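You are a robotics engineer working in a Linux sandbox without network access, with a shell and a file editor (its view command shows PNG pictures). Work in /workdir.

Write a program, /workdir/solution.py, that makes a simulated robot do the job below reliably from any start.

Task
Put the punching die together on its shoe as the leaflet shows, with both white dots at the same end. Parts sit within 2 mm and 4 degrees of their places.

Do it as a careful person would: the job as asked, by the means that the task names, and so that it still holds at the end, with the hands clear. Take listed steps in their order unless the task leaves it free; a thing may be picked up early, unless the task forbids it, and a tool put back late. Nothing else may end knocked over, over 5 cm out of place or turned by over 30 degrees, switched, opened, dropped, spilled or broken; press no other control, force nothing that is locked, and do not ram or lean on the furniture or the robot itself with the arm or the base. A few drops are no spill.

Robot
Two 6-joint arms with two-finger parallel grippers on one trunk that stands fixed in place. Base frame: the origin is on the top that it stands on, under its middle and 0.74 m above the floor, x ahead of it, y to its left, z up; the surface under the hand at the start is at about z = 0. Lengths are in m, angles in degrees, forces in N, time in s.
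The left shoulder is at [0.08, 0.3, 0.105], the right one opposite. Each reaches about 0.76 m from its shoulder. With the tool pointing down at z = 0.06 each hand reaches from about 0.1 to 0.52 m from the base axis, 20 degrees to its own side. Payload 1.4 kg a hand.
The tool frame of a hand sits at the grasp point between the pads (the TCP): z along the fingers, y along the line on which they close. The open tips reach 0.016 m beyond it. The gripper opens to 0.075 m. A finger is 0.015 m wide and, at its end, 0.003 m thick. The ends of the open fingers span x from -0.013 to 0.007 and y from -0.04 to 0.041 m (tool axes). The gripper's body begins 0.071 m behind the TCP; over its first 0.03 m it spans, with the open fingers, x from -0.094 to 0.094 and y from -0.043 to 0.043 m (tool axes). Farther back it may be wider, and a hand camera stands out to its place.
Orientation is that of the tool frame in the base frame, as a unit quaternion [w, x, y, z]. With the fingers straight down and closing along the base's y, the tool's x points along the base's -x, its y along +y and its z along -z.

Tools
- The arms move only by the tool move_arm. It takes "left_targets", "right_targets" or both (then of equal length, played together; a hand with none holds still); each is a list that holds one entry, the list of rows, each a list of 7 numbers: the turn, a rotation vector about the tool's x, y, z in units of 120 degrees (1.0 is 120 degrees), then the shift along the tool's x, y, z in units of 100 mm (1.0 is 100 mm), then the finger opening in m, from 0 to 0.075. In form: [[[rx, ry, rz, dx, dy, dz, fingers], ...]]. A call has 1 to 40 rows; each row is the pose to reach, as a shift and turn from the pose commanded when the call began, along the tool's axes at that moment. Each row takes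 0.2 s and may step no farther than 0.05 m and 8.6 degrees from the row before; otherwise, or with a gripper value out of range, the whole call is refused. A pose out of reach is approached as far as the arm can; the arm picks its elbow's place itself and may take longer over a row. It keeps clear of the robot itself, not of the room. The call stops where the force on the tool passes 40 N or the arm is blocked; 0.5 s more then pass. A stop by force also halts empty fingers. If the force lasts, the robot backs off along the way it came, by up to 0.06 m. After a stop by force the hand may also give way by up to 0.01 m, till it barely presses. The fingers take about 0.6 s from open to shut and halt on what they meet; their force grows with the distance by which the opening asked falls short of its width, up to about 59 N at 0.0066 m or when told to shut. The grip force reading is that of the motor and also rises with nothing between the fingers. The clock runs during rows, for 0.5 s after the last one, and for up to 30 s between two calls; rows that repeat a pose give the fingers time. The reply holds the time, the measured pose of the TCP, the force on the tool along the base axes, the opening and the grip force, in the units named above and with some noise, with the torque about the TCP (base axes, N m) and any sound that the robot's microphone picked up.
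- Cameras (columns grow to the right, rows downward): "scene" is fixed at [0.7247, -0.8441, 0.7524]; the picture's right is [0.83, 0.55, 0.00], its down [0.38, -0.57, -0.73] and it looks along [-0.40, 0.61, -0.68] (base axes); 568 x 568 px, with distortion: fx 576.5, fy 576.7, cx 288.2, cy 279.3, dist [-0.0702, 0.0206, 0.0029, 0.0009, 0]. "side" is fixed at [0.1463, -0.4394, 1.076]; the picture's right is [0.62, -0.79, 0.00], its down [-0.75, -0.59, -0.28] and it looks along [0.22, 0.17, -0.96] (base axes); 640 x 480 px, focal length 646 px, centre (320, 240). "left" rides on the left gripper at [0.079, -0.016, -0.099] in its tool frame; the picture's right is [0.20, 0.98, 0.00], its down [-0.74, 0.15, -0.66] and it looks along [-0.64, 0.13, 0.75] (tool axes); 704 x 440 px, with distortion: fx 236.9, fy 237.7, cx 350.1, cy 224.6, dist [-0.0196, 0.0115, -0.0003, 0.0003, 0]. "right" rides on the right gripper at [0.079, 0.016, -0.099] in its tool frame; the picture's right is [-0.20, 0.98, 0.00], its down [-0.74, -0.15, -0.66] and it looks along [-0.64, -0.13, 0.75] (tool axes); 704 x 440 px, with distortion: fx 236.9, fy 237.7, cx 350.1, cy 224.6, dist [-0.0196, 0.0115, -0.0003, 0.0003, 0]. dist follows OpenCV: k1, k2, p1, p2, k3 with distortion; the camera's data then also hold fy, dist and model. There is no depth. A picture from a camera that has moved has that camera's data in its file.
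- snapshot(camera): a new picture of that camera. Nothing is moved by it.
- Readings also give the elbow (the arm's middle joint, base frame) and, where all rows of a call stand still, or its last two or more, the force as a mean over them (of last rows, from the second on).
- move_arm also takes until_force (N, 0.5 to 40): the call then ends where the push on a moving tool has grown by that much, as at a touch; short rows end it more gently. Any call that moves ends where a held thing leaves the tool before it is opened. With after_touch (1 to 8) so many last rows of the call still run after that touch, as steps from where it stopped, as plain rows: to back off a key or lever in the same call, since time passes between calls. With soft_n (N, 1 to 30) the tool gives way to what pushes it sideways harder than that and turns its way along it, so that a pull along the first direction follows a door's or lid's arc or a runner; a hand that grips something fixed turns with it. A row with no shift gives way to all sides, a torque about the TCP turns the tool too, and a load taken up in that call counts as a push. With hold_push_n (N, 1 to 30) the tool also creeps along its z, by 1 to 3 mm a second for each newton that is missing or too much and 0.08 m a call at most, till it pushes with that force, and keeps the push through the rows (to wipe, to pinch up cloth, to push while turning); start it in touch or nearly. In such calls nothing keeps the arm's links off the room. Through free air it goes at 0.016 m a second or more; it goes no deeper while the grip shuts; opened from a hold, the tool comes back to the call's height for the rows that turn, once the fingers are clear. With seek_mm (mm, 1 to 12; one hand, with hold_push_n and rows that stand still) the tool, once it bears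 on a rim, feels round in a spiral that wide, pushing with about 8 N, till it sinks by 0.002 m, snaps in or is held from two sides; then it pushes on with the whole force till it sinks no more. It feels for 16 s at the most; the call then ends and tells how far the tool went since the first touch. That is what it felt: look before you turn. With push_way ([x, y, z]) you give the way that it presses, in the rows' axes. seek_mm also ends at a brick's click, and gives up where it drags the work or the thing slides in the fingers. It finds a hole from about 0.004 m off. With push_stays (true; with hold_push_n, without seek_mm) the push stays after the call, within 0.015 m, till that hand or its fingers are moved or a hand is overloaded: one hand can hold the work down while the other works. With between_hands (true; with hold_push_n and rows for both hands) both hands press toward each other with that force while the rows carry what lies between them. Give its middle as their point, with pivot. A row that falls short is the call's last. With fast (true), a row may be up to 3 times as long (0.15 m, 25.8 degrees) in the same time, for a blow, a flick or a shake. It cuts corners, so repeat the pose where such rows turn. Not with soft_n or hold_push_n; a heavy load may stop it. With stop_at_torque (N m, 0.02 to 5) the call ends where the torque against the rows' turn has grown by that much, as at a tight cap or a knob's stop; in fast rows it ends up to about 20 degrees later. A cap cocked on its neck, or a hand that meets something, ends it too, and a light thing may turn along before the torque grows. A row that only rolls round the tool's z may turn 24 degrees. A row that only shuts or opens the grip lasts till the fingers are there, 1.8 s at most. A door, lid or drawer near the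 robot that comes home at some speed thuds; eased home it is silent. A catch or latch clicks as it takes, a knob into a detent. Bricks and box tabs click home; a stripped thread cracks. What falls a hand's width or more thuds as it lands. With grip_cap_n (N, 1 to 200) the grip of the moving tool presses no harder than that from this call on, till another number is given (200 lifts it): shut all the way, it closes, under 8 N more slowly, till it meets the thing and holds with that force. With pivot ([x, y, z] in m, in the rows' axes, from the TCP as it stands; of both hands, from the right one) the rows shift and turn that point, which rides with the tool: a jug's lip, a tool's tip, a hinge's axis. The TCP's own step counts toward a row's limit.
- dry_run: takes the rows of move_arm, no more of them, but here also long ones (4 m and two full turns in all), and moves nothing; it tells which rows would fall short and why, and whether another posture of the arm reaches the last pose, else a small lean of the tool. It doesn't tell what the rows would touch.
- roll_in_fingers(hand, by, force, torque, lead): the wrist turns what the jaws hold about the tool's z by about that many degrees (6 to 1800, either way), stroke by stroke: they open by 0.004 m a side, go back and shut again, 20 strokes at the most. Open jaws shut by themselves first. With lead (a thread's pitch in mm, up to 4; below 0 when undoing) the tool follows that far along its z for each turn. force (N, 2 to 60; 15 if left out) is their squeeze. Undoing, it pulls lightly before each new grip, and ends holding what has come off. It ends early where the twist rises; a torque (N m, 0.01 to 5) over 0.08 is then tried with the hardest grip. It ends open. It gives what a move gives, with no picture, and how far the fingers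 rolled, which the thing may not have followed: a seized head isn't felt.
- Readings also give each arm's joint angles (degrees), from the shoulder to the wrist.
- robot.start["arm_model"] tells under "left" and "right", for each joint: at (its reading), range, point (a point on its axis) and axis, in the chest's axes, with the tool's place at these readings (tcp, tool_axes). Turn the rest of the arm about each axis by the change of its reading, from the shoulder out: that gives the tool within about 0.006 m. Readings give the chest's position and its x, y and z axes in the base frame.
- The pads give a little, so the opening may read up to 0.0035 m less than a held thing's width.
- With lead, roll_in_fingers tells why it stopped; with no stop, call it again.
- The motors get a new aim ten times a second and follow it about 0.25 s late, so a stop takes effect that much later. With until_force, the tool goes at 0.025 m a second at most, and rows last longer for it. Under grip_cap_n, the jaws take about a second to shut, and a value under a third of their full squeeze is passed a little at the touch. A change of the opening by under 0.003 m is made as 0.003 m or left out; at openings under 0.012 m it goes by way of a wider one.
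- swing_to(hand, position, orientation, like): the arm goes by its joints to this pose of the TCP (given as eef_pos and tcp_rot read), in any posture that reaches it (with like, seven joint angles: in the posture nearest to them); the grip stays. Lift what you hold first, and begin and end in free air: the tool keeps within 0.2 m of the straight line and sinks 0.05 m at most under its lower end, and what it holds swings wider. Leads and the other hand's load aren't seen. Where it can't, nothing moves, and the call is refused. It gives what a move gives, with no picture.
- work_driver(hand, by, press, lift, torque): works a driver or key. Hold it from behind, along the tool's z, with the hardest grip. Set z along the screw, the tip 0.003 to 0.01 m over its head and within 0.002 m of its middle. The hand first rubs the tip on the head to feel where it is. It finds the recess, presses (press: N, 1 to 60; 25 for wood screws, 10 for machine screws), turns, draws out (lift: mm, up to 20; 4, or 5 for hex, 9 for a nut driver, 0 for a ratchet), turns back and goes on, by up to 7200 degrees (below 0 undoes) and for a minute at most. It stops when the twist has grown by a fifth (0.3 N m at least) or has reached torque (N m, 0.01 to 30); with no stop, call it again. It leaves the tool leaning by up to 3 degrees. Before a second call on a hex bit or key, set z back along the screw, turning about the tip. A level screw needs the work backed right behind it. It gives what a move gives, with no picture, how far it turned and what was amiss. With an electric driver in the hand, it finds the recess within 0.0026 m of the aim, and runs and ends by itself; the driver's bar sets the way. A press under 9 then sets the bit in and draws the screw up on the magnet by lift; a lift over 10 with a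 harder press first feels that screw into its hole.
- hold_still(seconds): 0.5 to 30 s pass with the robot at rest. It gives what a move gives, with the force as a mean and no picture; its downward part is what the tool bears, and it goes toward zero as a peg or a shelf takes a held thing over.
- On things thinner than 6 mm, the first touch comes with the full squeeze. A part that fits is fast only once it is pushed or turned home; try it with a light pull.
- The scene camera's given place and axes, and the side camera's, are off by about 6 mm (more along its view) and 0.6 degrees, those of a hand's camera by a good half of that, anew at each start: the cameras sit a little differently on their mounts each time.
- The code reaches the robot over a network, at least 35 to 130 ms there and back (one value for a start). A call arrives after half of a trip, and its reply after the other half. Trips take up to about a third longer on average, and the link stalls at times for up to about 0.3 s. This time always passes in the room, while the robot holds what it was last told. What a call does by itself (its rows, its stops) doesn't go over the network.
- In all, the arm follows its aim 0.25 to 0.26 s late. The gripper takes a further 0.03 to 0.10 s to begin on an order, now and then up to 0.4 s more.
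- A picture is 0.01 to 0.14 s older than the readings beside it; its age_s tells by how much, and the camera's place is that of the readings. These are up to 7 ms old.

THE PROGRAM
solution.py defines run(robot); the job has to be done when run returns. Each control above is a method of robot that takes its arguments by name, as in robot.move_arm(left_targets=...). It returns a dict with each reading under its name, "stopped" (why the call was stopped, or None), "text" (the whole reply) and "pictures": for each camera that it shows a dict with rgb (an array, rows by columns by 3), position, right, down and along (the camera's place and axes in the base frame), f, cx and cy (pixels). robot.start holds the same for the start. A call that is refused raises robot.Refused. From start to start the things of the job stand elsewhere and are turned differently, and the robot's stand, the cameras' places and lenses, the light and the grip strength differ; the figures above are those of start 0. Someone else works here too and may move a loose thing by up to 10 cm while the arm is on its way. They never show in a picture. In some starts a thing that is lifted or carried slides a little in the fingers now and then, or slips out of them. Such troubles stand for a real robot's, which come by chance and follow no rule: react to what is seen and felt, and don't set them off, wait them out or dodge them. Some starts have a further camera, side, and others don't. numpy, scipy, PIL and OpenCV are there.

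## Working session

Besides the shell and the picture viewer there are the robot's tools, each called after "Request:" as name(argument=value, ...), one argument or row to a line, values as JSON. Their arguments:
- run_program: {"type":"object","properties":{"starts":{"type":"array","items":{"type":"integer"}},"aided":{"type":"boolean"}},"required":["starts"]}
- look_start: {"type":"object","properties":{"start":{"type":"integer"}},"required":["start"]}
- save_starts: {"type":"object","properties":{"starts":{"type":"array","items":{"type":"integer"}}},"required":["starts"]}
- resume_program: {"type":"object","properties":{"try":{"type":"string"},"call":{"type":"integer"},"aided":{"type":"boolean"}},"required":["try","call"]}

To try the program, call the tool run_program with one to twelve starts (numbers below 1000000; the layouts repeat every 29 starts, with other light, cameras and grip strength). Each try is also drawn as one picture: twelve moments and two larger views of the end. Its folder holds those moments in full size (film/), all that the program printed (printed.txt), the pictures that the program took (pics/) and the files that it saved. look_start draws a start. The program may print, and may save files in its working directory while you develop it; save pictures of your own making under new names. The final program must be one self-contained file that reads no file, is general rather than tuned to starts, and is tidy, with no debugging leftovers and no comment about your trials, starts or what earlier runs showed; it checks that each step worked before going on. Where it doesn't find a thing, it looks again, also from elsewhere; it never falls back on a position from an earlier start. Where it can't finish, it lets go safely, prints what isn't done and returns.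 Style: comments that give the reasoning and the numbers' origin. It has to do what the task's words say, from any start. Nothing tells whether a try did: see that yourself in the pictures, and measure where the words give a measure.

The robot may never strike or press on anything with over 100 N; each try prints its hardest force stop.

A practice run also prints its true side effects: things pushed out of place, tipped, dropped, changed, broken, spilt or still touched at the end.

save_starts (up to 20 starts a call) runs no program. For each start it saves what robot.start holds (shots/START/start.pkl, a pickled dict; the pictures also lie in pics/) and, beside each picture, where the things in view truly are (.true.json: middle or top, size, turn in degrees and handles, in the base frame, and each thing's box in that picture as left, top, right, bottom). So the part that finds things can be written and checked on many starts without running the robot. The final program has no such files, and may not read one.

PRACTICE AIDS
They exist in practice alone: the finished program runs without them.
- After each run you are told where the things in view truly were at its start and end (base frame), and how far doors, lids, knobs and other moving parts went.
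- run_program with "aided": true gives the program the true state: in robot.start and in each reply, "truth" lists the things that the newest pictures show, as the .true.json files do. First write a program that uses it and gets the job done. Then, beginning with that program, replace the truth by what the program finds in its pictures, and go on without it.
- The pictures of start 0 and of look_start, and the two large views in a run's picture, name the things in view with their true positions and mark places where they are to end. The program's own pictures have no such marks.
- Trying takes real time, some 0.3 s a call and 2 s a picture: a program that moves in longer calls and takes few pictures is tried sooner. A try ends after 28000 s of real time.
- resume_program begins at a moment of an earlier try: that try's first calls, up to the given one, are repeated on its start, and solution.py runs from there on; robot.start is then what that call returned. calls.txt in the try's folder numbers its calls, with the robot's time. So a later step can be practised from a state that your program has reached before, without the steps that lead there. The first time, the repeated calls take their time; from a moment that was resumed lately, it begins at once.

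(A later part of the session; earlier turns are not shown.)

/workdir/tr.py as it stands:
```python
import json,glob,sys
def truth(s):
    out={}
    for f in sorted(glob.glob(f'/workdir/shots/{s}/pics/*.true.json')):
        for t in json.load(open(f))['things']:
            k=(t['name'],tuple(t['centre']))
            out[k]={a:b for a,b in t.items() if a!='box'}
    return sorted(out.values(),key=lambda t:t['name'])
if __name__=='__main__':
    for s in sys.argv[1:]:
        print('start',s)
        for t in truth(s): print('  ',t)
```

View /workdir/v/lay0.png

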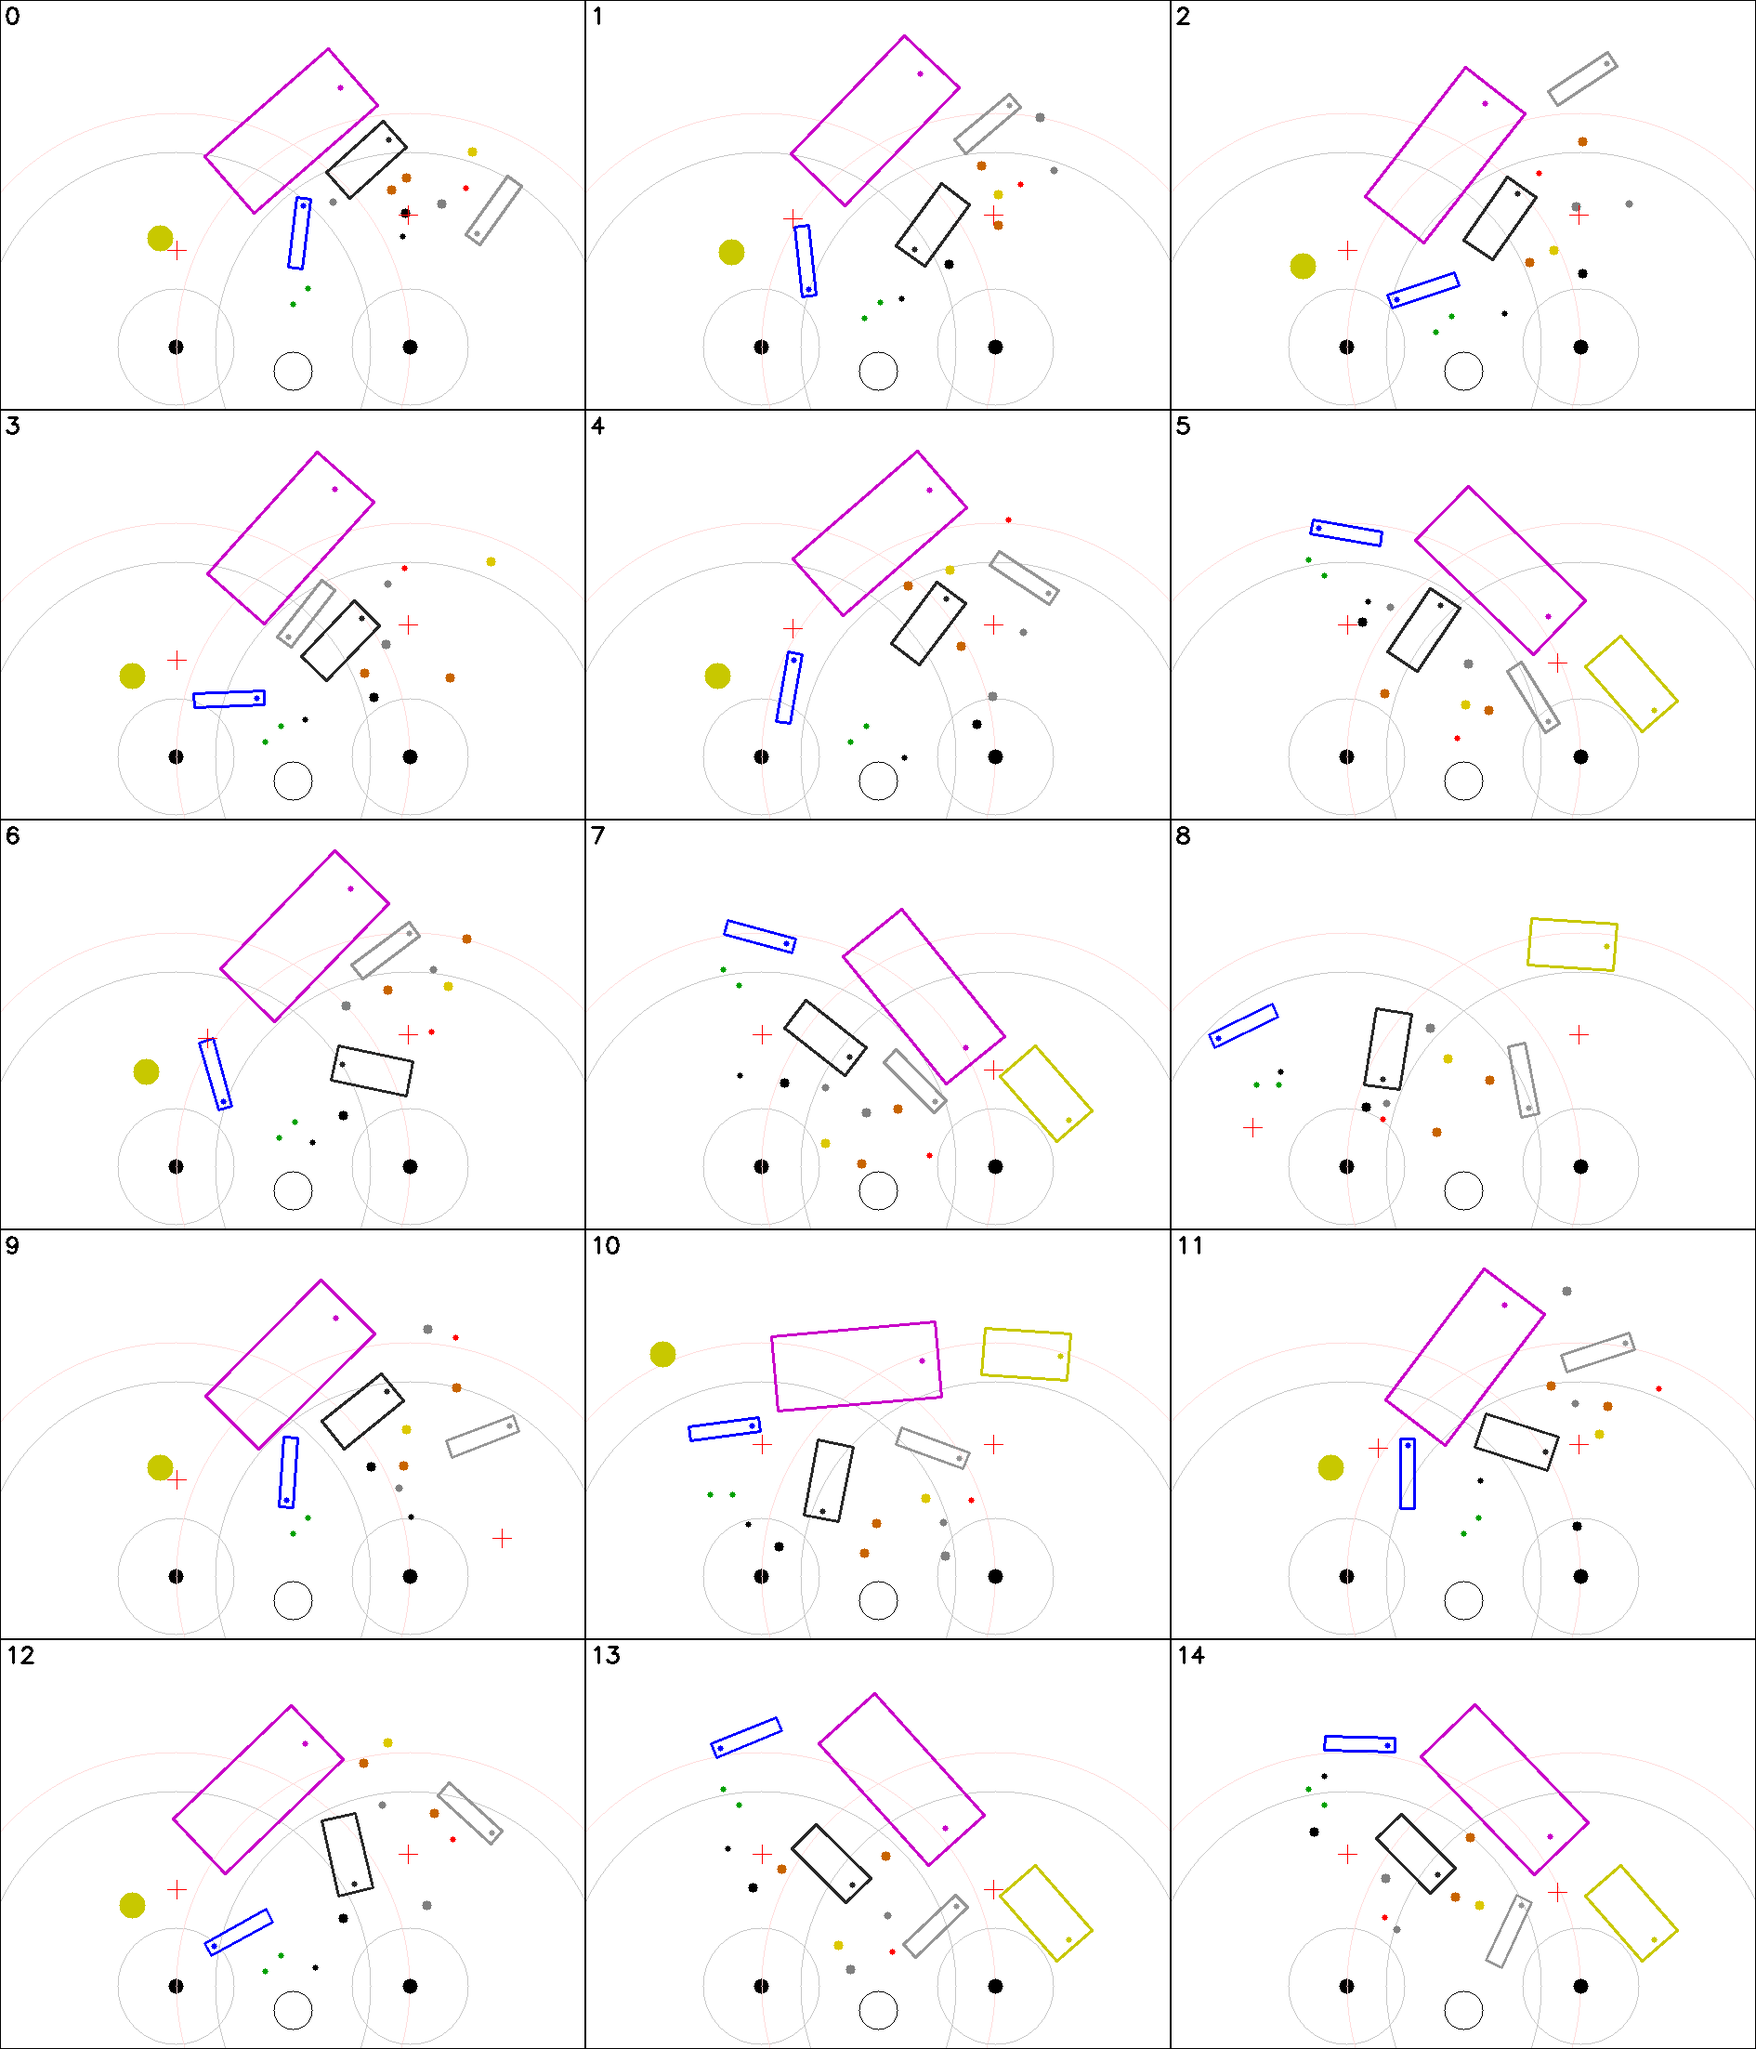

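View /workdir/v/lay15.png

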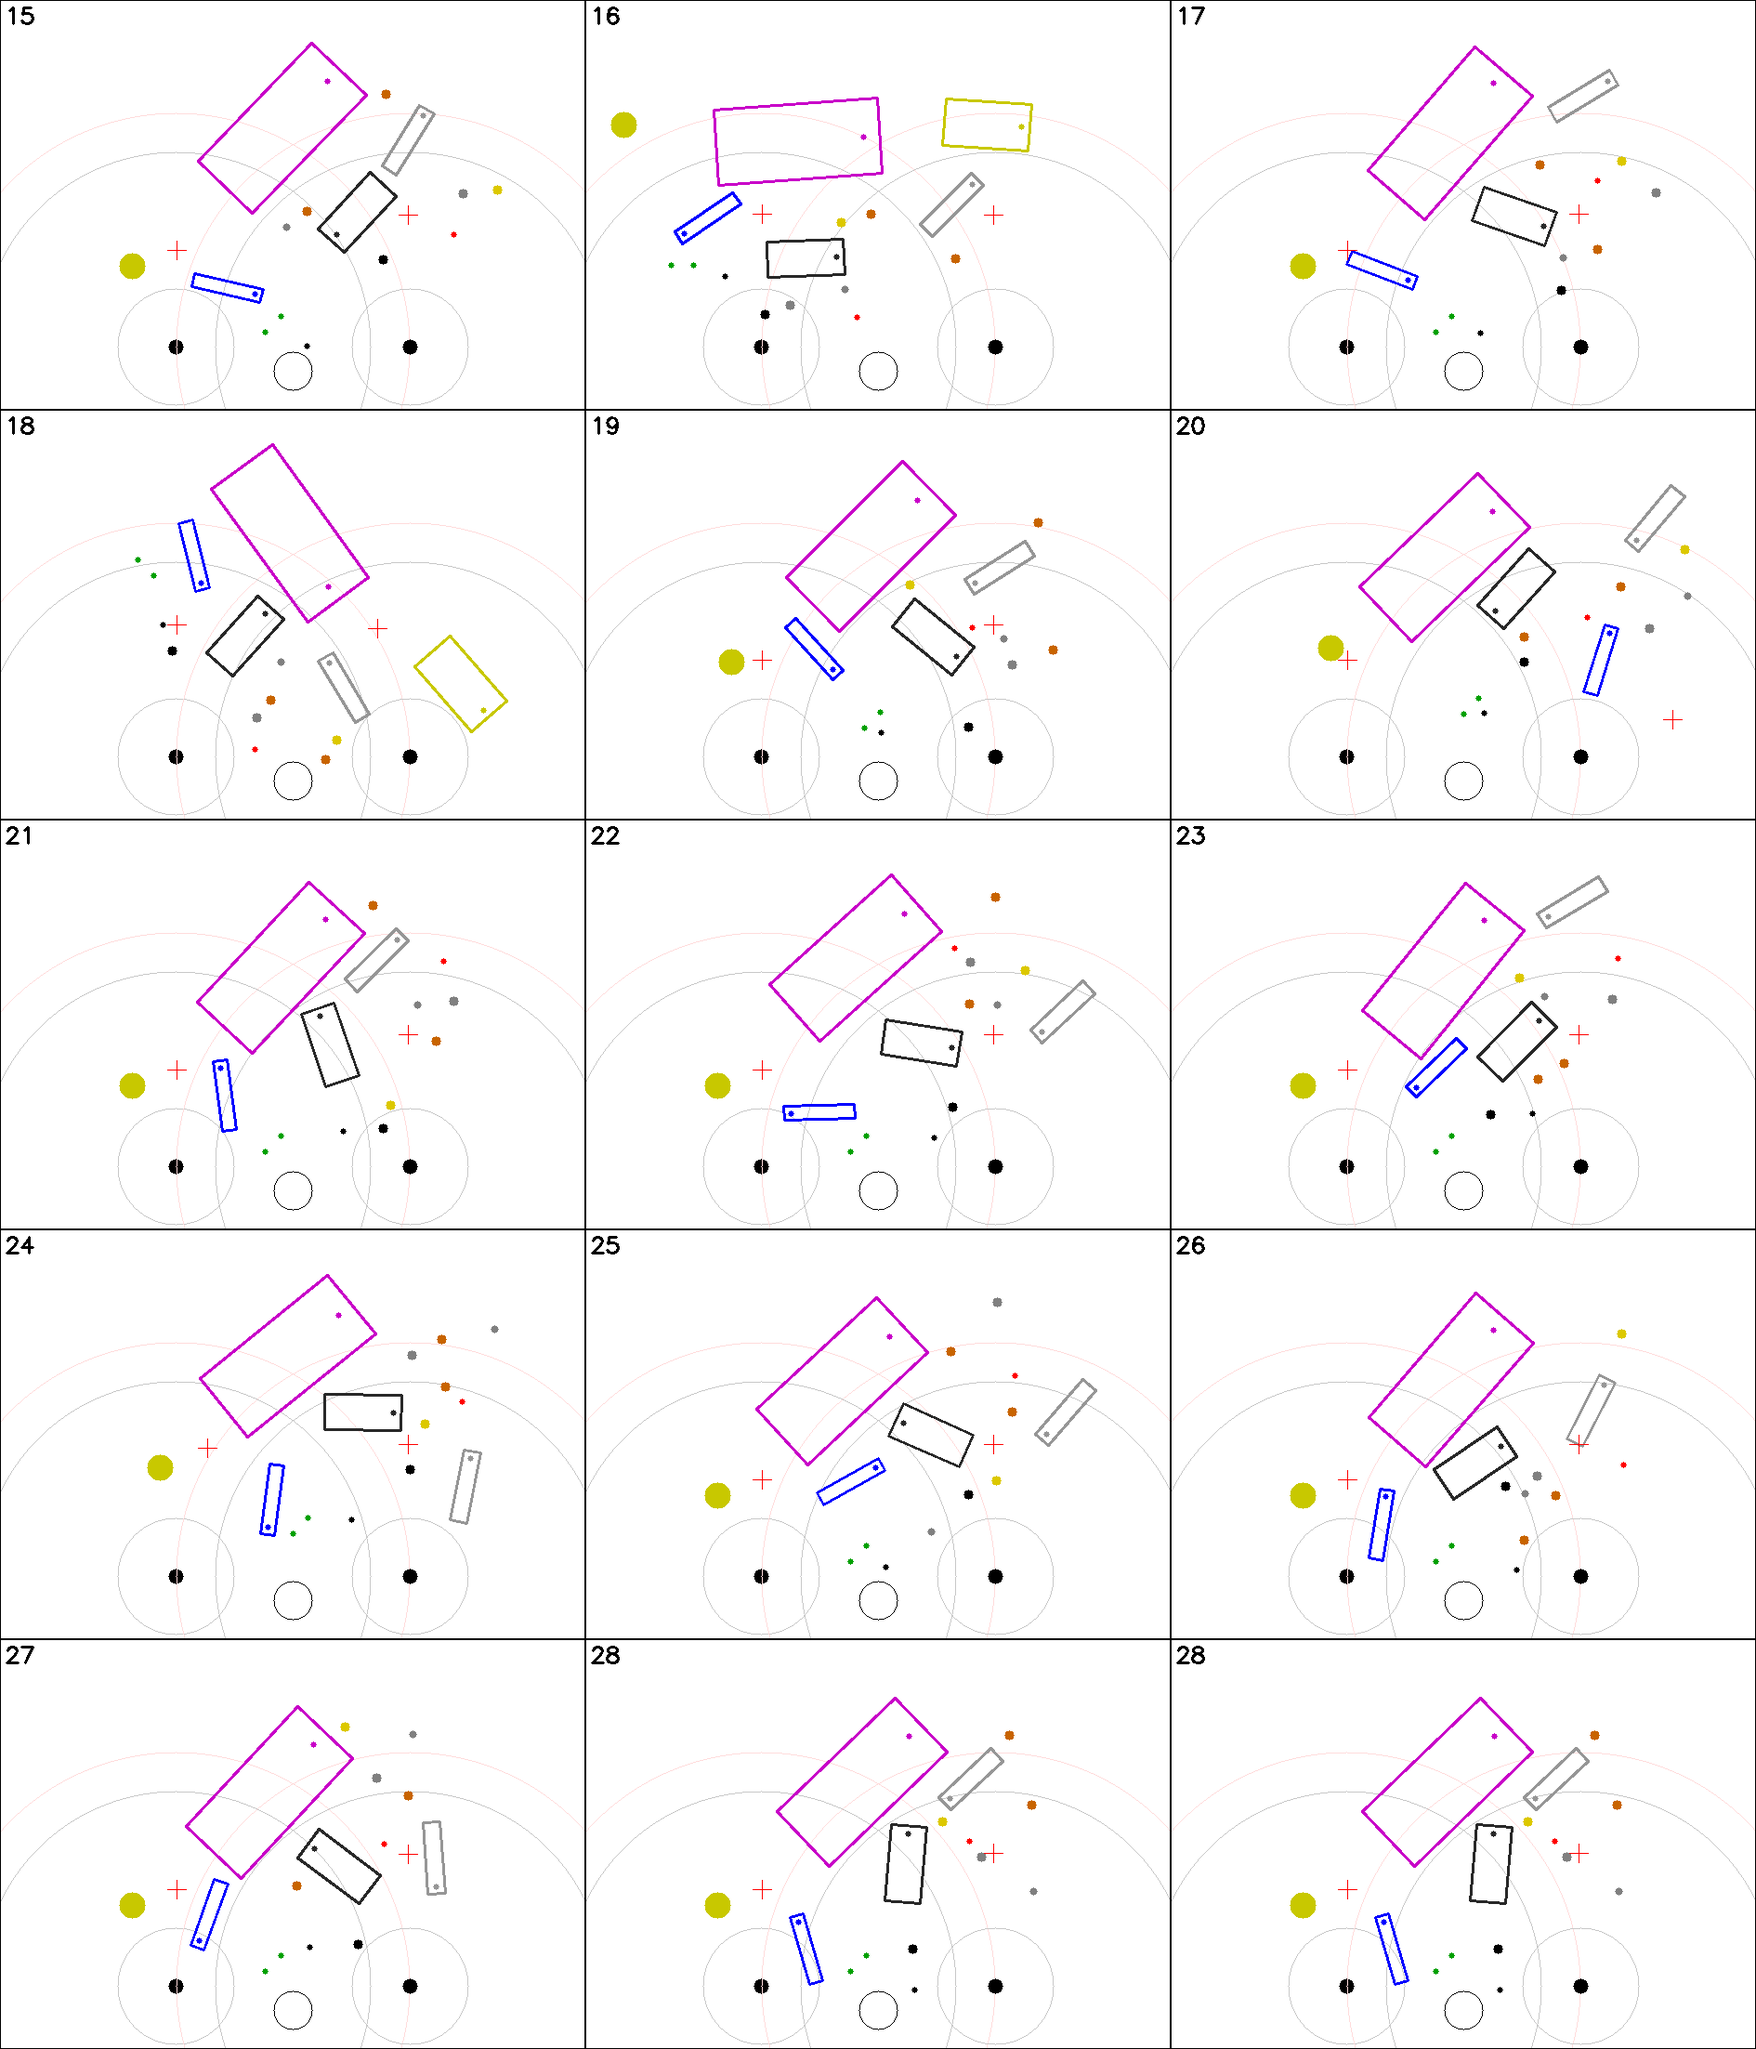

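View /workdir/v/leaf.png

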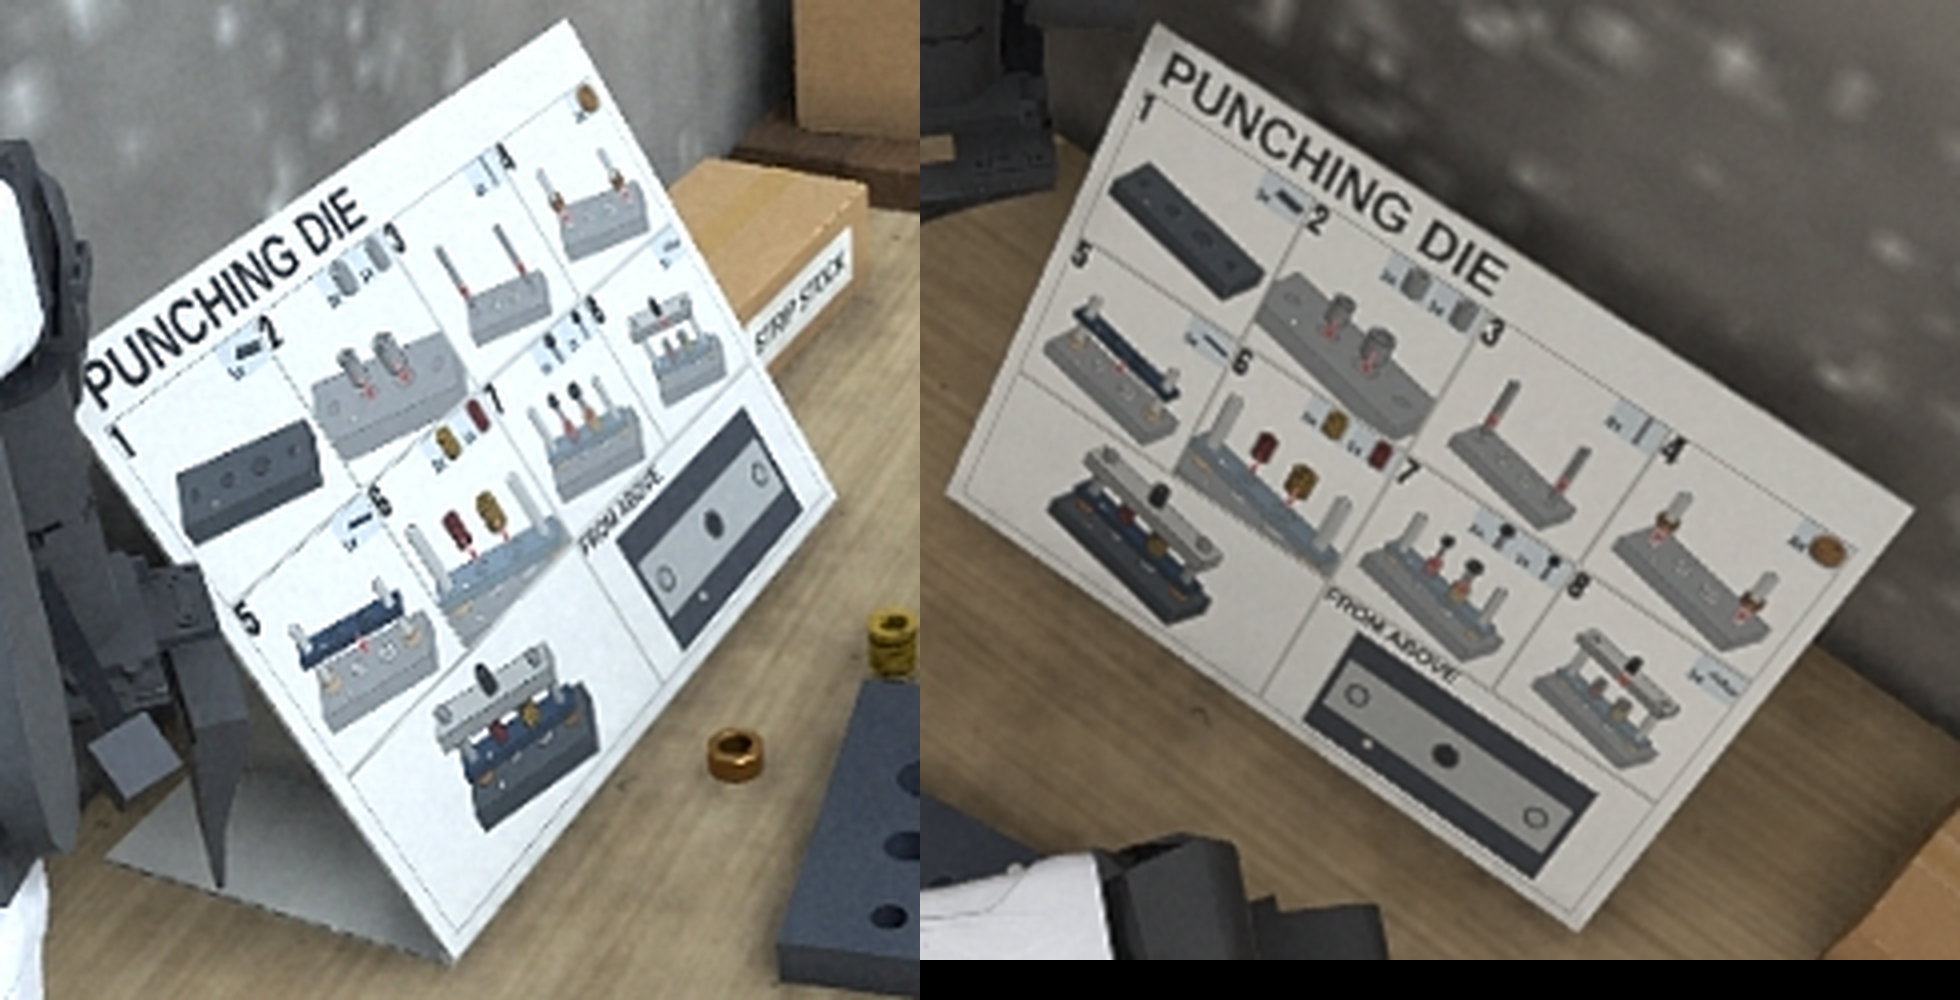

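```bash
cd /workdir
python3 -c "
import pickle,numpy as np,cv2
from scipy.spatial.transform import Rotation as R
def proj(p,X):
    Rc=np.array([p['right'],p['down'],p['along']]);x=(np.array(X)-p['position'])@Rc.T
    K=np.array([[p['f'],0,p['cx']],[0,p.get('fy',p['f']),p['cy']],[0,0,1]])
    return cv2.projectPoints(x.reshape(-1,3),np.zeros(3),np.zeros(3),K,p.get('dist',np.zeros(5)))[0].reshape(-1,2)
out=[]
for s,c,h in((1,'scene','right'),(4,'scene','right'),(4,'side','left'),(8,'side','right')):
    d=pickle.load(open(f'shots/{s}/start.pkl','rb'));p=d['pictures'][c]
    q=d[h+'_tcp_rot'];Rt=R.from_quat(q[1:]+q[:1]).as_matrix();t=np.array(d[h+'_eef_pos'])
    c0=proj(p,t+Rt@[0.03,0,-.09])[0];k=2.5;w=100
    M=np.array([[k,0,-k*(c0[0]-w)],[0,k,-k*(c0[1]-w)]])
    im=cv2.warpAffine(p['rgb'],M,(500,500),flags=cv2.INTER_CUBIC);im=np.ascontiguousarray((255*(im/255.)**.6).astype(np.uint8))
    def P(x): return tuple(np.round(M@np.r_[proj(p,t+Rt@np.array(x))[0],1]).astype(int))
    cv2.circle(im,P(Rt.T@(d['pictures'][h]['position']-t)),4,(255,0,0),-1)
    cv2.circle(im,P([0,0,0]),4,(0,255,0),-1)
    for z in(-.071,):
        cv2.polylines(im,[np.array([P([.094*i,.043*j,z]) for i,j in((1,1),(1,-1),(-1,-1),(-1,1))])],True,(255,255,0),1)
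    out.append(im)
cv2.imwrite('v/a.png',np.vstack([np.hstack(out[:2]),np.hstack(out[2:])])[...,::-1])
"
```

```text
(no output)
```

View /workdir/v/a.png

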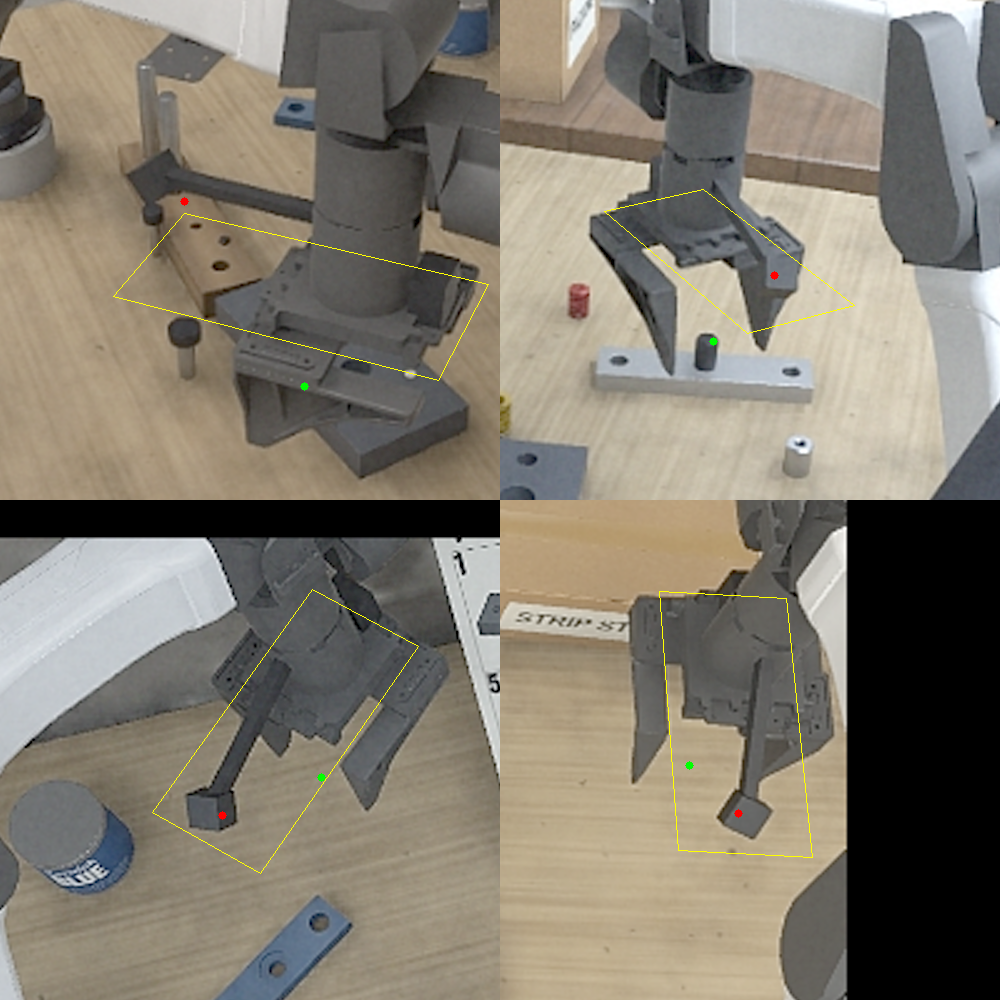

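Request:
save_starts(
  starts=[29,58,30,40],
)

```text
shots/29: start.pkl, pics/000_scene.true.json, pics/000_right.true.json, pics/000_left.true.json, pics/000_side.true.json
shots/58: start.pkl, pics/000_scene.true.json, pics/000_right.true.json, pics/000_left.true.json, pics/000_side.true.json
shots/30: start.pkl, pics/000_scene.true.json, pics/000_right.true.json, pics/000_left.true.json, pics/000_side.true.json
shots/40: start.pkl, pics/000_scene.true.json, pics/000_right.true.json, pics/000_left.true.json, pics/000_side.true.json
```

```bash
cd /workdir; python3 -c "
from tr import truth
import pickle
for s in (0,29,58,1,30,11,40):
    d=pickle.load(open(f'shots/{s}/start.pkl','rb'))
    print(s,[(t['name'][:9],t['centre'][:2],t['yaw']) for t in truth(s) if t['name'] in('die shoe','top plate','red die spring','leaflet')], list(d['pictures']), d['pictures']['scene']['position'], d['pictures']['right']['f'],d['pictures']['right']['rgb'].shape)
import numpy as np
for s in range(29):
    d=pickle.load(open(f'shots/{s}/start.pkl','rb'))
    p=d['pictures']
    print(s,list(p),p['scene']['f'],p['right']['f'],p['left']['f'],p['right']['dist'][:2], [t['name'] for t in truth(s)][-5:-3])
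"
cat > solution.py <<'E'
import numpy as np, pickle, os, sys, time
from scipy.spatial.transform import Rotation as Rot
def run(robot):
    print(os.getcwd(), os.listdir('.'), [a for a in dir(robot) if not a.startswith('_')])
    print(robot.start.get('truth'))
    t=time.time()
    r=robot.move_arm(right_targets=[[[0,0,0,0,0,0,0.075]]])
    print(time.time()-t, r['text'], list(r), list(r['pictures']))
    t=time.time()
    r=robot.move_arm(right_targets=[[[0,0,0,0,0,-0.2,0.075]]])
    print(time.time()-t, r['text'], list(r['pictures']))
    t=time.time()
    r=robot.snapshot(camera='right')
    print(time.time()-t, r['text'], list(r), list(r['pictures']))
    r=robot.dry_run(right_targets=[[[0,0,0,-3,0,0,0.075]]])
    print(r)
    r=robot.hold_still(seconds=0.5)
    print(r['text'])
    r=robot.move_arm(left_targets=[[[0,0,0,0,0,-0.2,0.075]]])
    print(r['text'], list(r['pictures']))
    try:
        r=robot.move_arm(left_targets=[[[0,0,0,0,0,-0.2,0.075]]],pictures=False)
    except Exception as e: print('ERR',e)
    import inspect
    for n in ('move_arm','snapshot','swing_to'):
        print(getattr(robot,n).__doc__)
E
```

```text
0 [('die shoe', [0.54, -0.189], -48.0), ('leaflet', [0.614, 0.003], -49.0), ('red die s', [0.467, -0.445], -73.0), ('top plate', [0.411, -0.516], 144.0)] ['scene', 'right', 'left', 'side'] [ 0.7247 -0.8441  0.7524] 236.9 (440, 704, 3)
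29 [('die shoe', [0.54, -0.189], -48.0), ('leaflet', [0.614, 0.003], -49.0), ('red die s', [0.467, -0.445], -73.0), ('top plate', [0.411, -0.516], 144.0)] ['scene', 'right', 'left', 'side'] [ 0.8973 -0.3931  0.9174] 236.9 (440, 704, 3)
58 [('die shoe', [0.54, -0.189], -48.0), ('leaflet', [0.614, 0.003], -49.0), ('red die s', [0.467, -0.445], -73.0), ('top plate', [0.411, -0.516], 144.0)] ['scene', 'right', 'left', 'side'] [ 0.6393 -1.1845  0.9648] 236.9 (440, 704, 3)
1 [('die shoe', [0.373, -0.141], 144.0), ('leaflet', [0.641, 0.008], -44.0), ('red die s', [0.477, -0.366], -165.0), ('top plate', [0.633, -0.281], -50.0)] ['scene', 'right', 'left', 'side'] [ 0.6423 -0.8587  0.6711] 236.9 (440, 704, 3)
30 [('die shoe', [0.373, -0.141], 144.0), ('leaflet', [0.641, 0.008], -44.0), ('red die s', [0.477, -0.366], -165.0), ('top plate', [0.633, -0.281], -50.0)] ['scene', 'right', 'left', 'side'] [ 0.9709 -0.3569  0.8555] 236.9 (440, 704, 3)
11 [('die shoe', [0.405, -0.137], -108.0), ('leaflet', [0.622, -0.004], -37.0), ('red die s', [0.542, -0.501], -23.0), ('top plate', [0.635, -0.345], -72.0)] ['scene', 'right', 'left', 'side'] [ 0.5428 -0.941   0.7419] 236.9 (440, 704, 3)
40 [('die shoe', [0.405, -0.137], -108.0), ('leaflet', [0.622, -0.004], -37.0), ('red die s', [0.542, -0.501], -23.0), ('top plate', [0.635, -0.345], -72.0)] ['scene', 'right', 'left', 'side'] [ 1.0712 -0.4334  0.7518] 236.9 (440, 704, 3)
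0 ['scene', 'right', 'left', 'side'] 576.5 236.9 236.9 [-0.0196  0.0115] ['spacer collar', 'spotting blue tin']
1 ['scene', 'right', 'left', 'side'] 560.4 236.9 236.9 [-0.0196  0.0115] ['spacer collar', 'spotting blue tin']
2 ['scene', 'right', 'left', 'side'] 664.8 236.9 236.9 [-0.0196  0.0115] ['spacer collar', 'spotting blue tin']
3 ['scene', 'right', 'left', 'side'] 525.6 236.9 236.9 [-0.0196  0.0115] ['spacer collar', 'spotting blue tin']
4 ['scene', 'right', 'left', 'side'] 563.7 236.9 236.9 [-0.0196  0.0115] ['spacer collar', 'spotting blue tin']
5 ['scene', 'right', 'left', 'side'] 581.6 236.9 236.9 [-0.0196  0.0115] ['spacer collar', 'strip stock carton']
6 ['scene', 'right', 'left', 'side'] 707.1 236.9 236.9 [-0.0196  0.0115] ['spacer collar', 'spotting blue tin']
7 ['scene', 'right', 'left', 'side'] 700.6 236.9 236.9 [-0.0196  0.0115] ['spacer collar', 'strip stock carton']
8 ['scene', 'right', 'left', 'side'] 493.8 236.9 236.9 [-0.0196  0.0115] ['spacer collar', 'strip stock carton']
9 ['scene', 'right', 'left', 'side'] 707.1 236.9 236.9 [-0.0196  0.0115] ['spacer collar', 'spotting blue tin']
10 ['scene', 'right', 'left', 'side'] 707.1 236.9 236.9 [-0.0196  0.0115] ['spotting blue tin', 'strip stock carton']
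11 ['scene', 'right', 'left', 'side'] 514.7 236.9 236.9 [-0.0196  0.0115] ['spacer collar', 'spotting blue tin']
12 ['scene', 'right', 'left', 'side'] 554.8 236.9 236.9 [-0.0196  0.0115] ['spacer collar', 'spotting blue tin']
13 ['scene', 'right', 'left', 'side'] 628.5 236.9 236.9 [-0.0196  0.0115] ['spacer collar', 'strip stock carton']
14 ['scene', 'right', 'left', 'side'] 485.8 236.9 236.9 [-0.0196  0.0115] ['spacer collar', 'strip stock carton']
15 ['scene', 'right', 'left', 'side'] 521.2 236.9 236.9 [-0.0196  0.0115] ['spacer collar', 'spotting blue tin']
16 ['scene', 'right', 'left', 'side'] 707.1 236.9 236.9 [-0.0196  0.0115] ['spotting blue tin', 'strip stock carton']
17 ['scene', 'right', 'left', 'side'] 643.2 236.9 236.9 [-0.0196  0.0115] ['spacer collar', 'spotting blue tin']
18 ['scene', 'right', 'left', 'side'] 498.2 236.9 236.9 [-0.0196  0.0115] ['spacer collar', 'strip stock carton']
19 ['scene', 'right', 'left', 'side'] 625.0 236.9 236.9 [-0.0196  0.0115] ['spacer collar', 'spotting blue tin']
20 ['scene', 'right', 'left', 'side'] 673.9 236.9 236.9 [-0.0196  0.0115] ['spacer collar', 'spotting blue tin']
21 ['scene', 'right', 'left', 'side'] 546.6 236.9 236.9 [-0.0196  0.0115] ['spacer collar', 'spotting blue tin']
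22 ['scene', 'right', 'left', 'side'] 510.2 236.9 236.9 [-0.0196  0.0115] ['spacer collar', 'spotting blue tin']
23 ['scene', 'right', 'left', 'side'] 485.2 236.9 236.9 [-0.0196  0.0115] ['spacer collar', 'spotting blue tin']
24 ['scene', 'right', 'left', 'side'] 572.1 236.9 236.9 [-0.0196  0.0115] ['spacer collar', 'spotting blue tin']
25 ['scene', 'right', 'left', 'side'] 619.1 236.9 236.9 [-0.0196  0.0115] ['spacer collar', 'spotting blue tin']
26 ['scene', 'right', 'left', 'side'] 498.8 236.9 236.9 [-0.0196  0.0115] ['spacer collar', 'spotting blue tin']
27 ['scene', 'right', 'left', 'side'] 463.1 236.9 236.9 [-0.0196  0.0115] ['spacer collar', 'spotting blue tin']
28 ['scene', 'right', 'left', 'side'] 489.7 236.9 236.9 [-0.0196  0.0115] ['spacer collar', 'spotting blue tin']
```

Request:
run_program(
  starts=[0],
  aided=true,
)

```text
start 0: the program ran to its end; ended at 4 s after 7 calls; force stops 0; side effects: none; picture: runs/004_start0/film.png
truly, at the start (base frame, m): die shoe middle [0.54, -0.189, 0.012], turned -48.0 degrees; guide pillar middle [0.17, 0.0, 0.06], turned -45.0 degrees; spacer collar middle [0.493, -0.292, 0.007], turned -57.0 degrees; guide pillar middle [0.21, -0.04, 0.06], turned -45.0 degrees; spacer collar middle [0.462, -0.254, 0.007], turned 63.0 degrees; small die button middle [0.433, -0.104, 0.014], turned 80.0 degrees; red die spring middle [0.467, -0.445, 0.014], turned -73.0 degrees; small punch middle [0.343, -0.283, 0.023], turned -146.0 degrees; large die button middle [0.427, -0.381, 0.014], turned 85.0 degrees; yellow die spring middle [0.561, -0.461, 0.014], turned 54.0 degrees; large punch middle [0.403, -0.29, 0.023], turned -77.0 degrees; stripper plate middle [0.352, -0.018, 0.006], turned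 -7.0 degrees; top plate middle [0.411, -0.516, 0.023], turned 144.0 degrees; spotting blue tin middle [0.339, 0.339, 0.03], turned -45.0 degrees; leaflet middle [0.614, 0.003, 0.133], turned -49.0 degrees
truly, at the end (base frame, m): die shoe middle [0.54, -0.189, 0.012], turned -48.0 degrees; guide pillar middle [0.17, 0.0, 0.06], turned -45.0 degrees; spacer collar middle [0.493, -0.292, 0.007], turned -57.0 degrees; guide pillar middle [0.21, -0.04, 0.06], turned -45.0 degrees; spacer collar middle [0.462, -0.254, 0.007], turned 63.0 degrees; small die button middle [0.433, -0.104, 0.014], turned 80.0 degrees; red die spring middle [0.467, -0.445, 0.014], turned -73.0 degrees; small punch middle [0.343, -0.283, 0.023], turned -146.0 degrees; large die button middle [0.427, -0.381, 0.014], turned 85.0 degrees; yellow die spring middle [0.561, -0.461, 0.014], turned 54.0 degrees; large punch middle [0.403, -0.29, 0.023], turned -77.0 degrees; stripper plate middle [0.352, -0.018, 0.006], turned -7.0 degrees; top plate middle [0.411, -0.516, 0.023], turned 144.0 degrees; spotting blue tin middle [0.339, 0.339, 0.03], turned -45.0 degrees; leaflet middle [0.614, 0.003, 0.133], turned -49.0 degrees
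], 'yaw': 85.0, 'tilt': 0, 'foot_top_z': [0.0, 0.028]}, {'name': 'yellow die spring', 'centre': [0.561, -0.461, 0.014], 'size': [0.025, 0.025, 0.028], 'yaw': 54.0, 'tilt': 0, 'foot_top_z': [0.0, 0.028]}, {'name': 'large punch', 'centre': [0.403, -0.29, 0.023], 'size': [0.024, 0.024, 0.046], 'yaw': -77.0, 'tilt': 0, 'foot_top_z': [0.0, 0.046]}, {'name': 'stripper plate', 'centre': [0.352, -0.018, 0.006], 'size': [0.18, 0.036, 0.011], 'yaw': -7.0, 'tilt': 0, 'foot_top_z': [0.0, 0.011]}, {'name': 'top plate', 'centre': [0.411, -0.516, 0.023], 'size': [0.184, 0.044, 0.046], 'yaw': 144.0, 'tilt': 0, 'foot_top_z': [0.0, 0.046]}, {'name': 'spotting blue tin', 'centre': [0.339, 0.339, 0.03], 'size': [0.07, 0.07, 0.06], 'yaw': -45.0, 'tilt': 0, 'foot_top_z': [0.0, 0.06]}, {'name': 'leaflet', 'centre': [0.614, 0.003, 0.133], 'size': [0.42, 0.193, 0.265], 'yaw': -49.0, 'tilt': 0, 'foot_top_z': [0.0, 0.265]}], 'pictures': {}}
time_s: 2.9
left_eef_pos: [0.3086, 0.2963, 0.1353]
left_tcp_rot: [0.004, -0.004, 1.0, -0.005]
left_wrist_force: [0.3, 0.2, -0.3]
left_mean force: [-0.26, -0.26, -0.25]
left_ft_torque: [-0.01, -0.02, 0.0]
left_width: 0.0751
left_gripper_force: 0.0
left_joint angles: [0.3, 4.1, 0.0, 98.0, 77.5, 89.4, 0.8]
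left_elbow: [0.0991, 0.2999, 0.368]
right_eef_pos: [0.4003, -0.2973, 0.151]
right_tcp_rot: [0.008, 0.004, 1.0, 0.003]
right_wrist_force: [-6.7, -0.2, -2.6]
right_mean force: [-6.96, 0.32, -3.76]
right_ft_torque: [0.0, -0.06, 0.03]
right_width: 0.0751
right_gripper_force: 0.0
right_joint angles: [0.2, 25.4, 0.0, 67.3, 86.5, 89.6, 0.7]
right_elbow: [0.1929, -0.3001, 0.3439]
chest position: [-0.0001, 0.0, 0.1051]
chest axes: [[1.0, 0.0, 0.0], [0.0, 1.0, 0.0], [0.0, 0.0, 1.0]]
time_s: 3.6
left_eef_pos: [0.3114, 0.2962, 0.1536]
left_tcp_rot: [0.011, -0.003, 1.0, -0.005]
left_wrist_force: [-4.7, 0.0, -3.2]
left_ft_torque: [0.0, -0.07, -0.01]
left_width: 0.0751
left_gripper_force: 0.1
left_joint angles: [0.3, 4.2, 0.0, 93.5, 81.0, 89.4, 0.8]
left_elbow: [0.0991, 0.2999, 0.368]
right_eef_pos: [0.4003, -0.2973, 0.151]
right_tcp_rot: [0.008, 0.004, 1.0, 0.003]
right_wrist_force: [-5.5, 0.3, -2.1]
right_ft_torque: [0.02, -0.02, -0.02]
right_width: 0.0751
right_gripper_force: 0.1
right_joint angles: [0.2, 25.4, 0.0, 67.3, 86.5, 89.6, 0.7]
right_elbow: [0.1929, -0.3001, 0.3439]
left joints allow a turn about the tool's z of: [120.0, -120.0]
chest position: [-0.0001, 0.0, 0.1051]
chest axes: [[1.0, 0.0, 0.0], [0.0, 1.0, 0.0], [0.0, 0.0, 1.0]] []
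None
None
None
```

```bash
cd /workdir; ls runs/004_start0 runs/004_start0/*/; cat runs/004_start0/calls.txt; cut -c1-400 runs/004_start0/printed.txt | grep -v -E '^(left|chest)' | head -70
```

```text
runs/004_start0:
calls.txt
film
film.png
pics
printed.txt
solution.py

runs/004_start0/film/:
00_0s.png
01_0s.png
02_0s.png
03_0s.png
04_0s.png
05_0s.png
06_4s.png
07_4s.png
08_4s.png
09_4s.png
10_4s.png
11_4s.png

runs/004_start0/pics/:
000_left.json
000_left.png
000_right.json
000_right.png
000_scene.json
000_scene.png
000_side.json
000_side.png
003_right.json
003_right.png
1 0.8 s move_arm
2 1.6 s move_arm
3 1.7 s snapshot
4 1.8 s dry_run
5 2.9 s hold_still
6 3.6 s move_arm
7 4.4 s move_arm
/workdir/runs/004_start0 ['.link', 'solution.py', 'printed.txt', 'pics'] ['Refused', 'start']
[{'name': 'die shoe', 'centre': [0.54, -0.189, 0.012], 'size': [0.196, 0.09, 0.024], 'yaw': -48.0, 'tilt': 0, 'foot_top_z': [0.0, 0.024]}, {'name': 'guide pillar', 'centre': [0.17, 0.0, 0.06], 'size': [0.016, 0.016, 0.112], 'yaw': -45.0, 'tilt': 0, 'foot_top_z': [0.004, 0.116]}, {'name': 'spacer collar', 'centre': [0.493, -0.292, 0.007], 'size': [0.027, 0.027, 0.014], 'yaw': -57.0, 'tilt': 0, 'foo
0.3899986743927002 time_s: 0.8
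right_eef_pos: [0.3997, -0.2972, 0.1305]
right_tcp_rot: [0.004, 0.004, 1.0, 0.004]
right_wrist_force: [0.1, 0.1, 0.8]
right_mean force: [0.5, -0.17, -0.09]
right_ft_torque: [0.0, 0.01, -0.01]
right_width: 0.0751
right_gripper_force: 0.0
right_joint angles: [0.2, 24.8, 0.0, 72.8, 81.8, 89.6, 0.7]
right_elbow: [0.1911, -0.2999, 0.345]
right joints allow a turn about the tool's z of: [120.0, -120.0]
0.39232921600341797 time_s: 1.6
right_eef_pos: [0.4033, -0.297, 0.1503]
right_tcp_rot: [0.014, 0.004, 1.0, 0.004]
right_wrist_force: [-6.9, 0.1, -2.4]
right_ft_torque: [0.01, -0.05, -0.01]
right_width: 0.0751
right_gripper_force: 0.1
right_joint angles: [0.2, 25.3, 0.0, 67.4, 85.6, 89.6, 0.7]
right_elbow: [0.1929, -0.3001, 0.3439]
right joints allow a turn about the tool's z of: [120.0, -120.0]
0.6501388549804688 taken ['stopped', 'text', 'taken', 'truth', 'pictures'] ['right']
{'stopped': None, 'text': 'right hand would fall short: row 1 (row 1: joint 4 at its end (1 is at the shoulder); short by 0.289 m and 0.0 degrees; no clear posture reaches the last pose from here)', 'right hand would fall short': 'row 1 (row 1: joint 4 at its end (1 is at the shoulder); short by 0.289 m and 0.0 degrees; no clear posture reaches the last pose from here)', 'truth': [{'name': 'die sh
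time_s: 2.9
right_eef_pos: [0.4003, -0.2973, 0.151]
right_tcp_rot: [0.008, 0.004, 1.0, 0.003]
right_wrist_force: [-6.7, -0.2, -2.6]
right_mean force: [-6.96, 0.32, -3.76]
right_ft_torque: [0.0, -0.06, 0.03]
right_width: 0.0751
right_gripper_force: 0.0
right_joint angles: [0.2, 25.4, 0.0, 67.3, 86.5, 89.6, 0.7]
right_elbow: [0.1929, -0.3001, 0.3439]
time_s: 3.6
right_eef_pos: [0.4003, -0.2973, 0.151]
right_tcp_rot: [0.008, 0.004, 1.0, 0.003]
right_wrist_force: [-5.5, 0.3, -2.1]
right_ft_torque: [0.02, -0.02, -0.02]
right_width: 0.0751
right_gripper_force: 0.1
right_joint angles: [0.2, 25.4, 0.0, 67.3, 86.5, 89.6, 0.7]
right_elbow: [0.1929, -0.3001, 0.3439]
None
None
None
```

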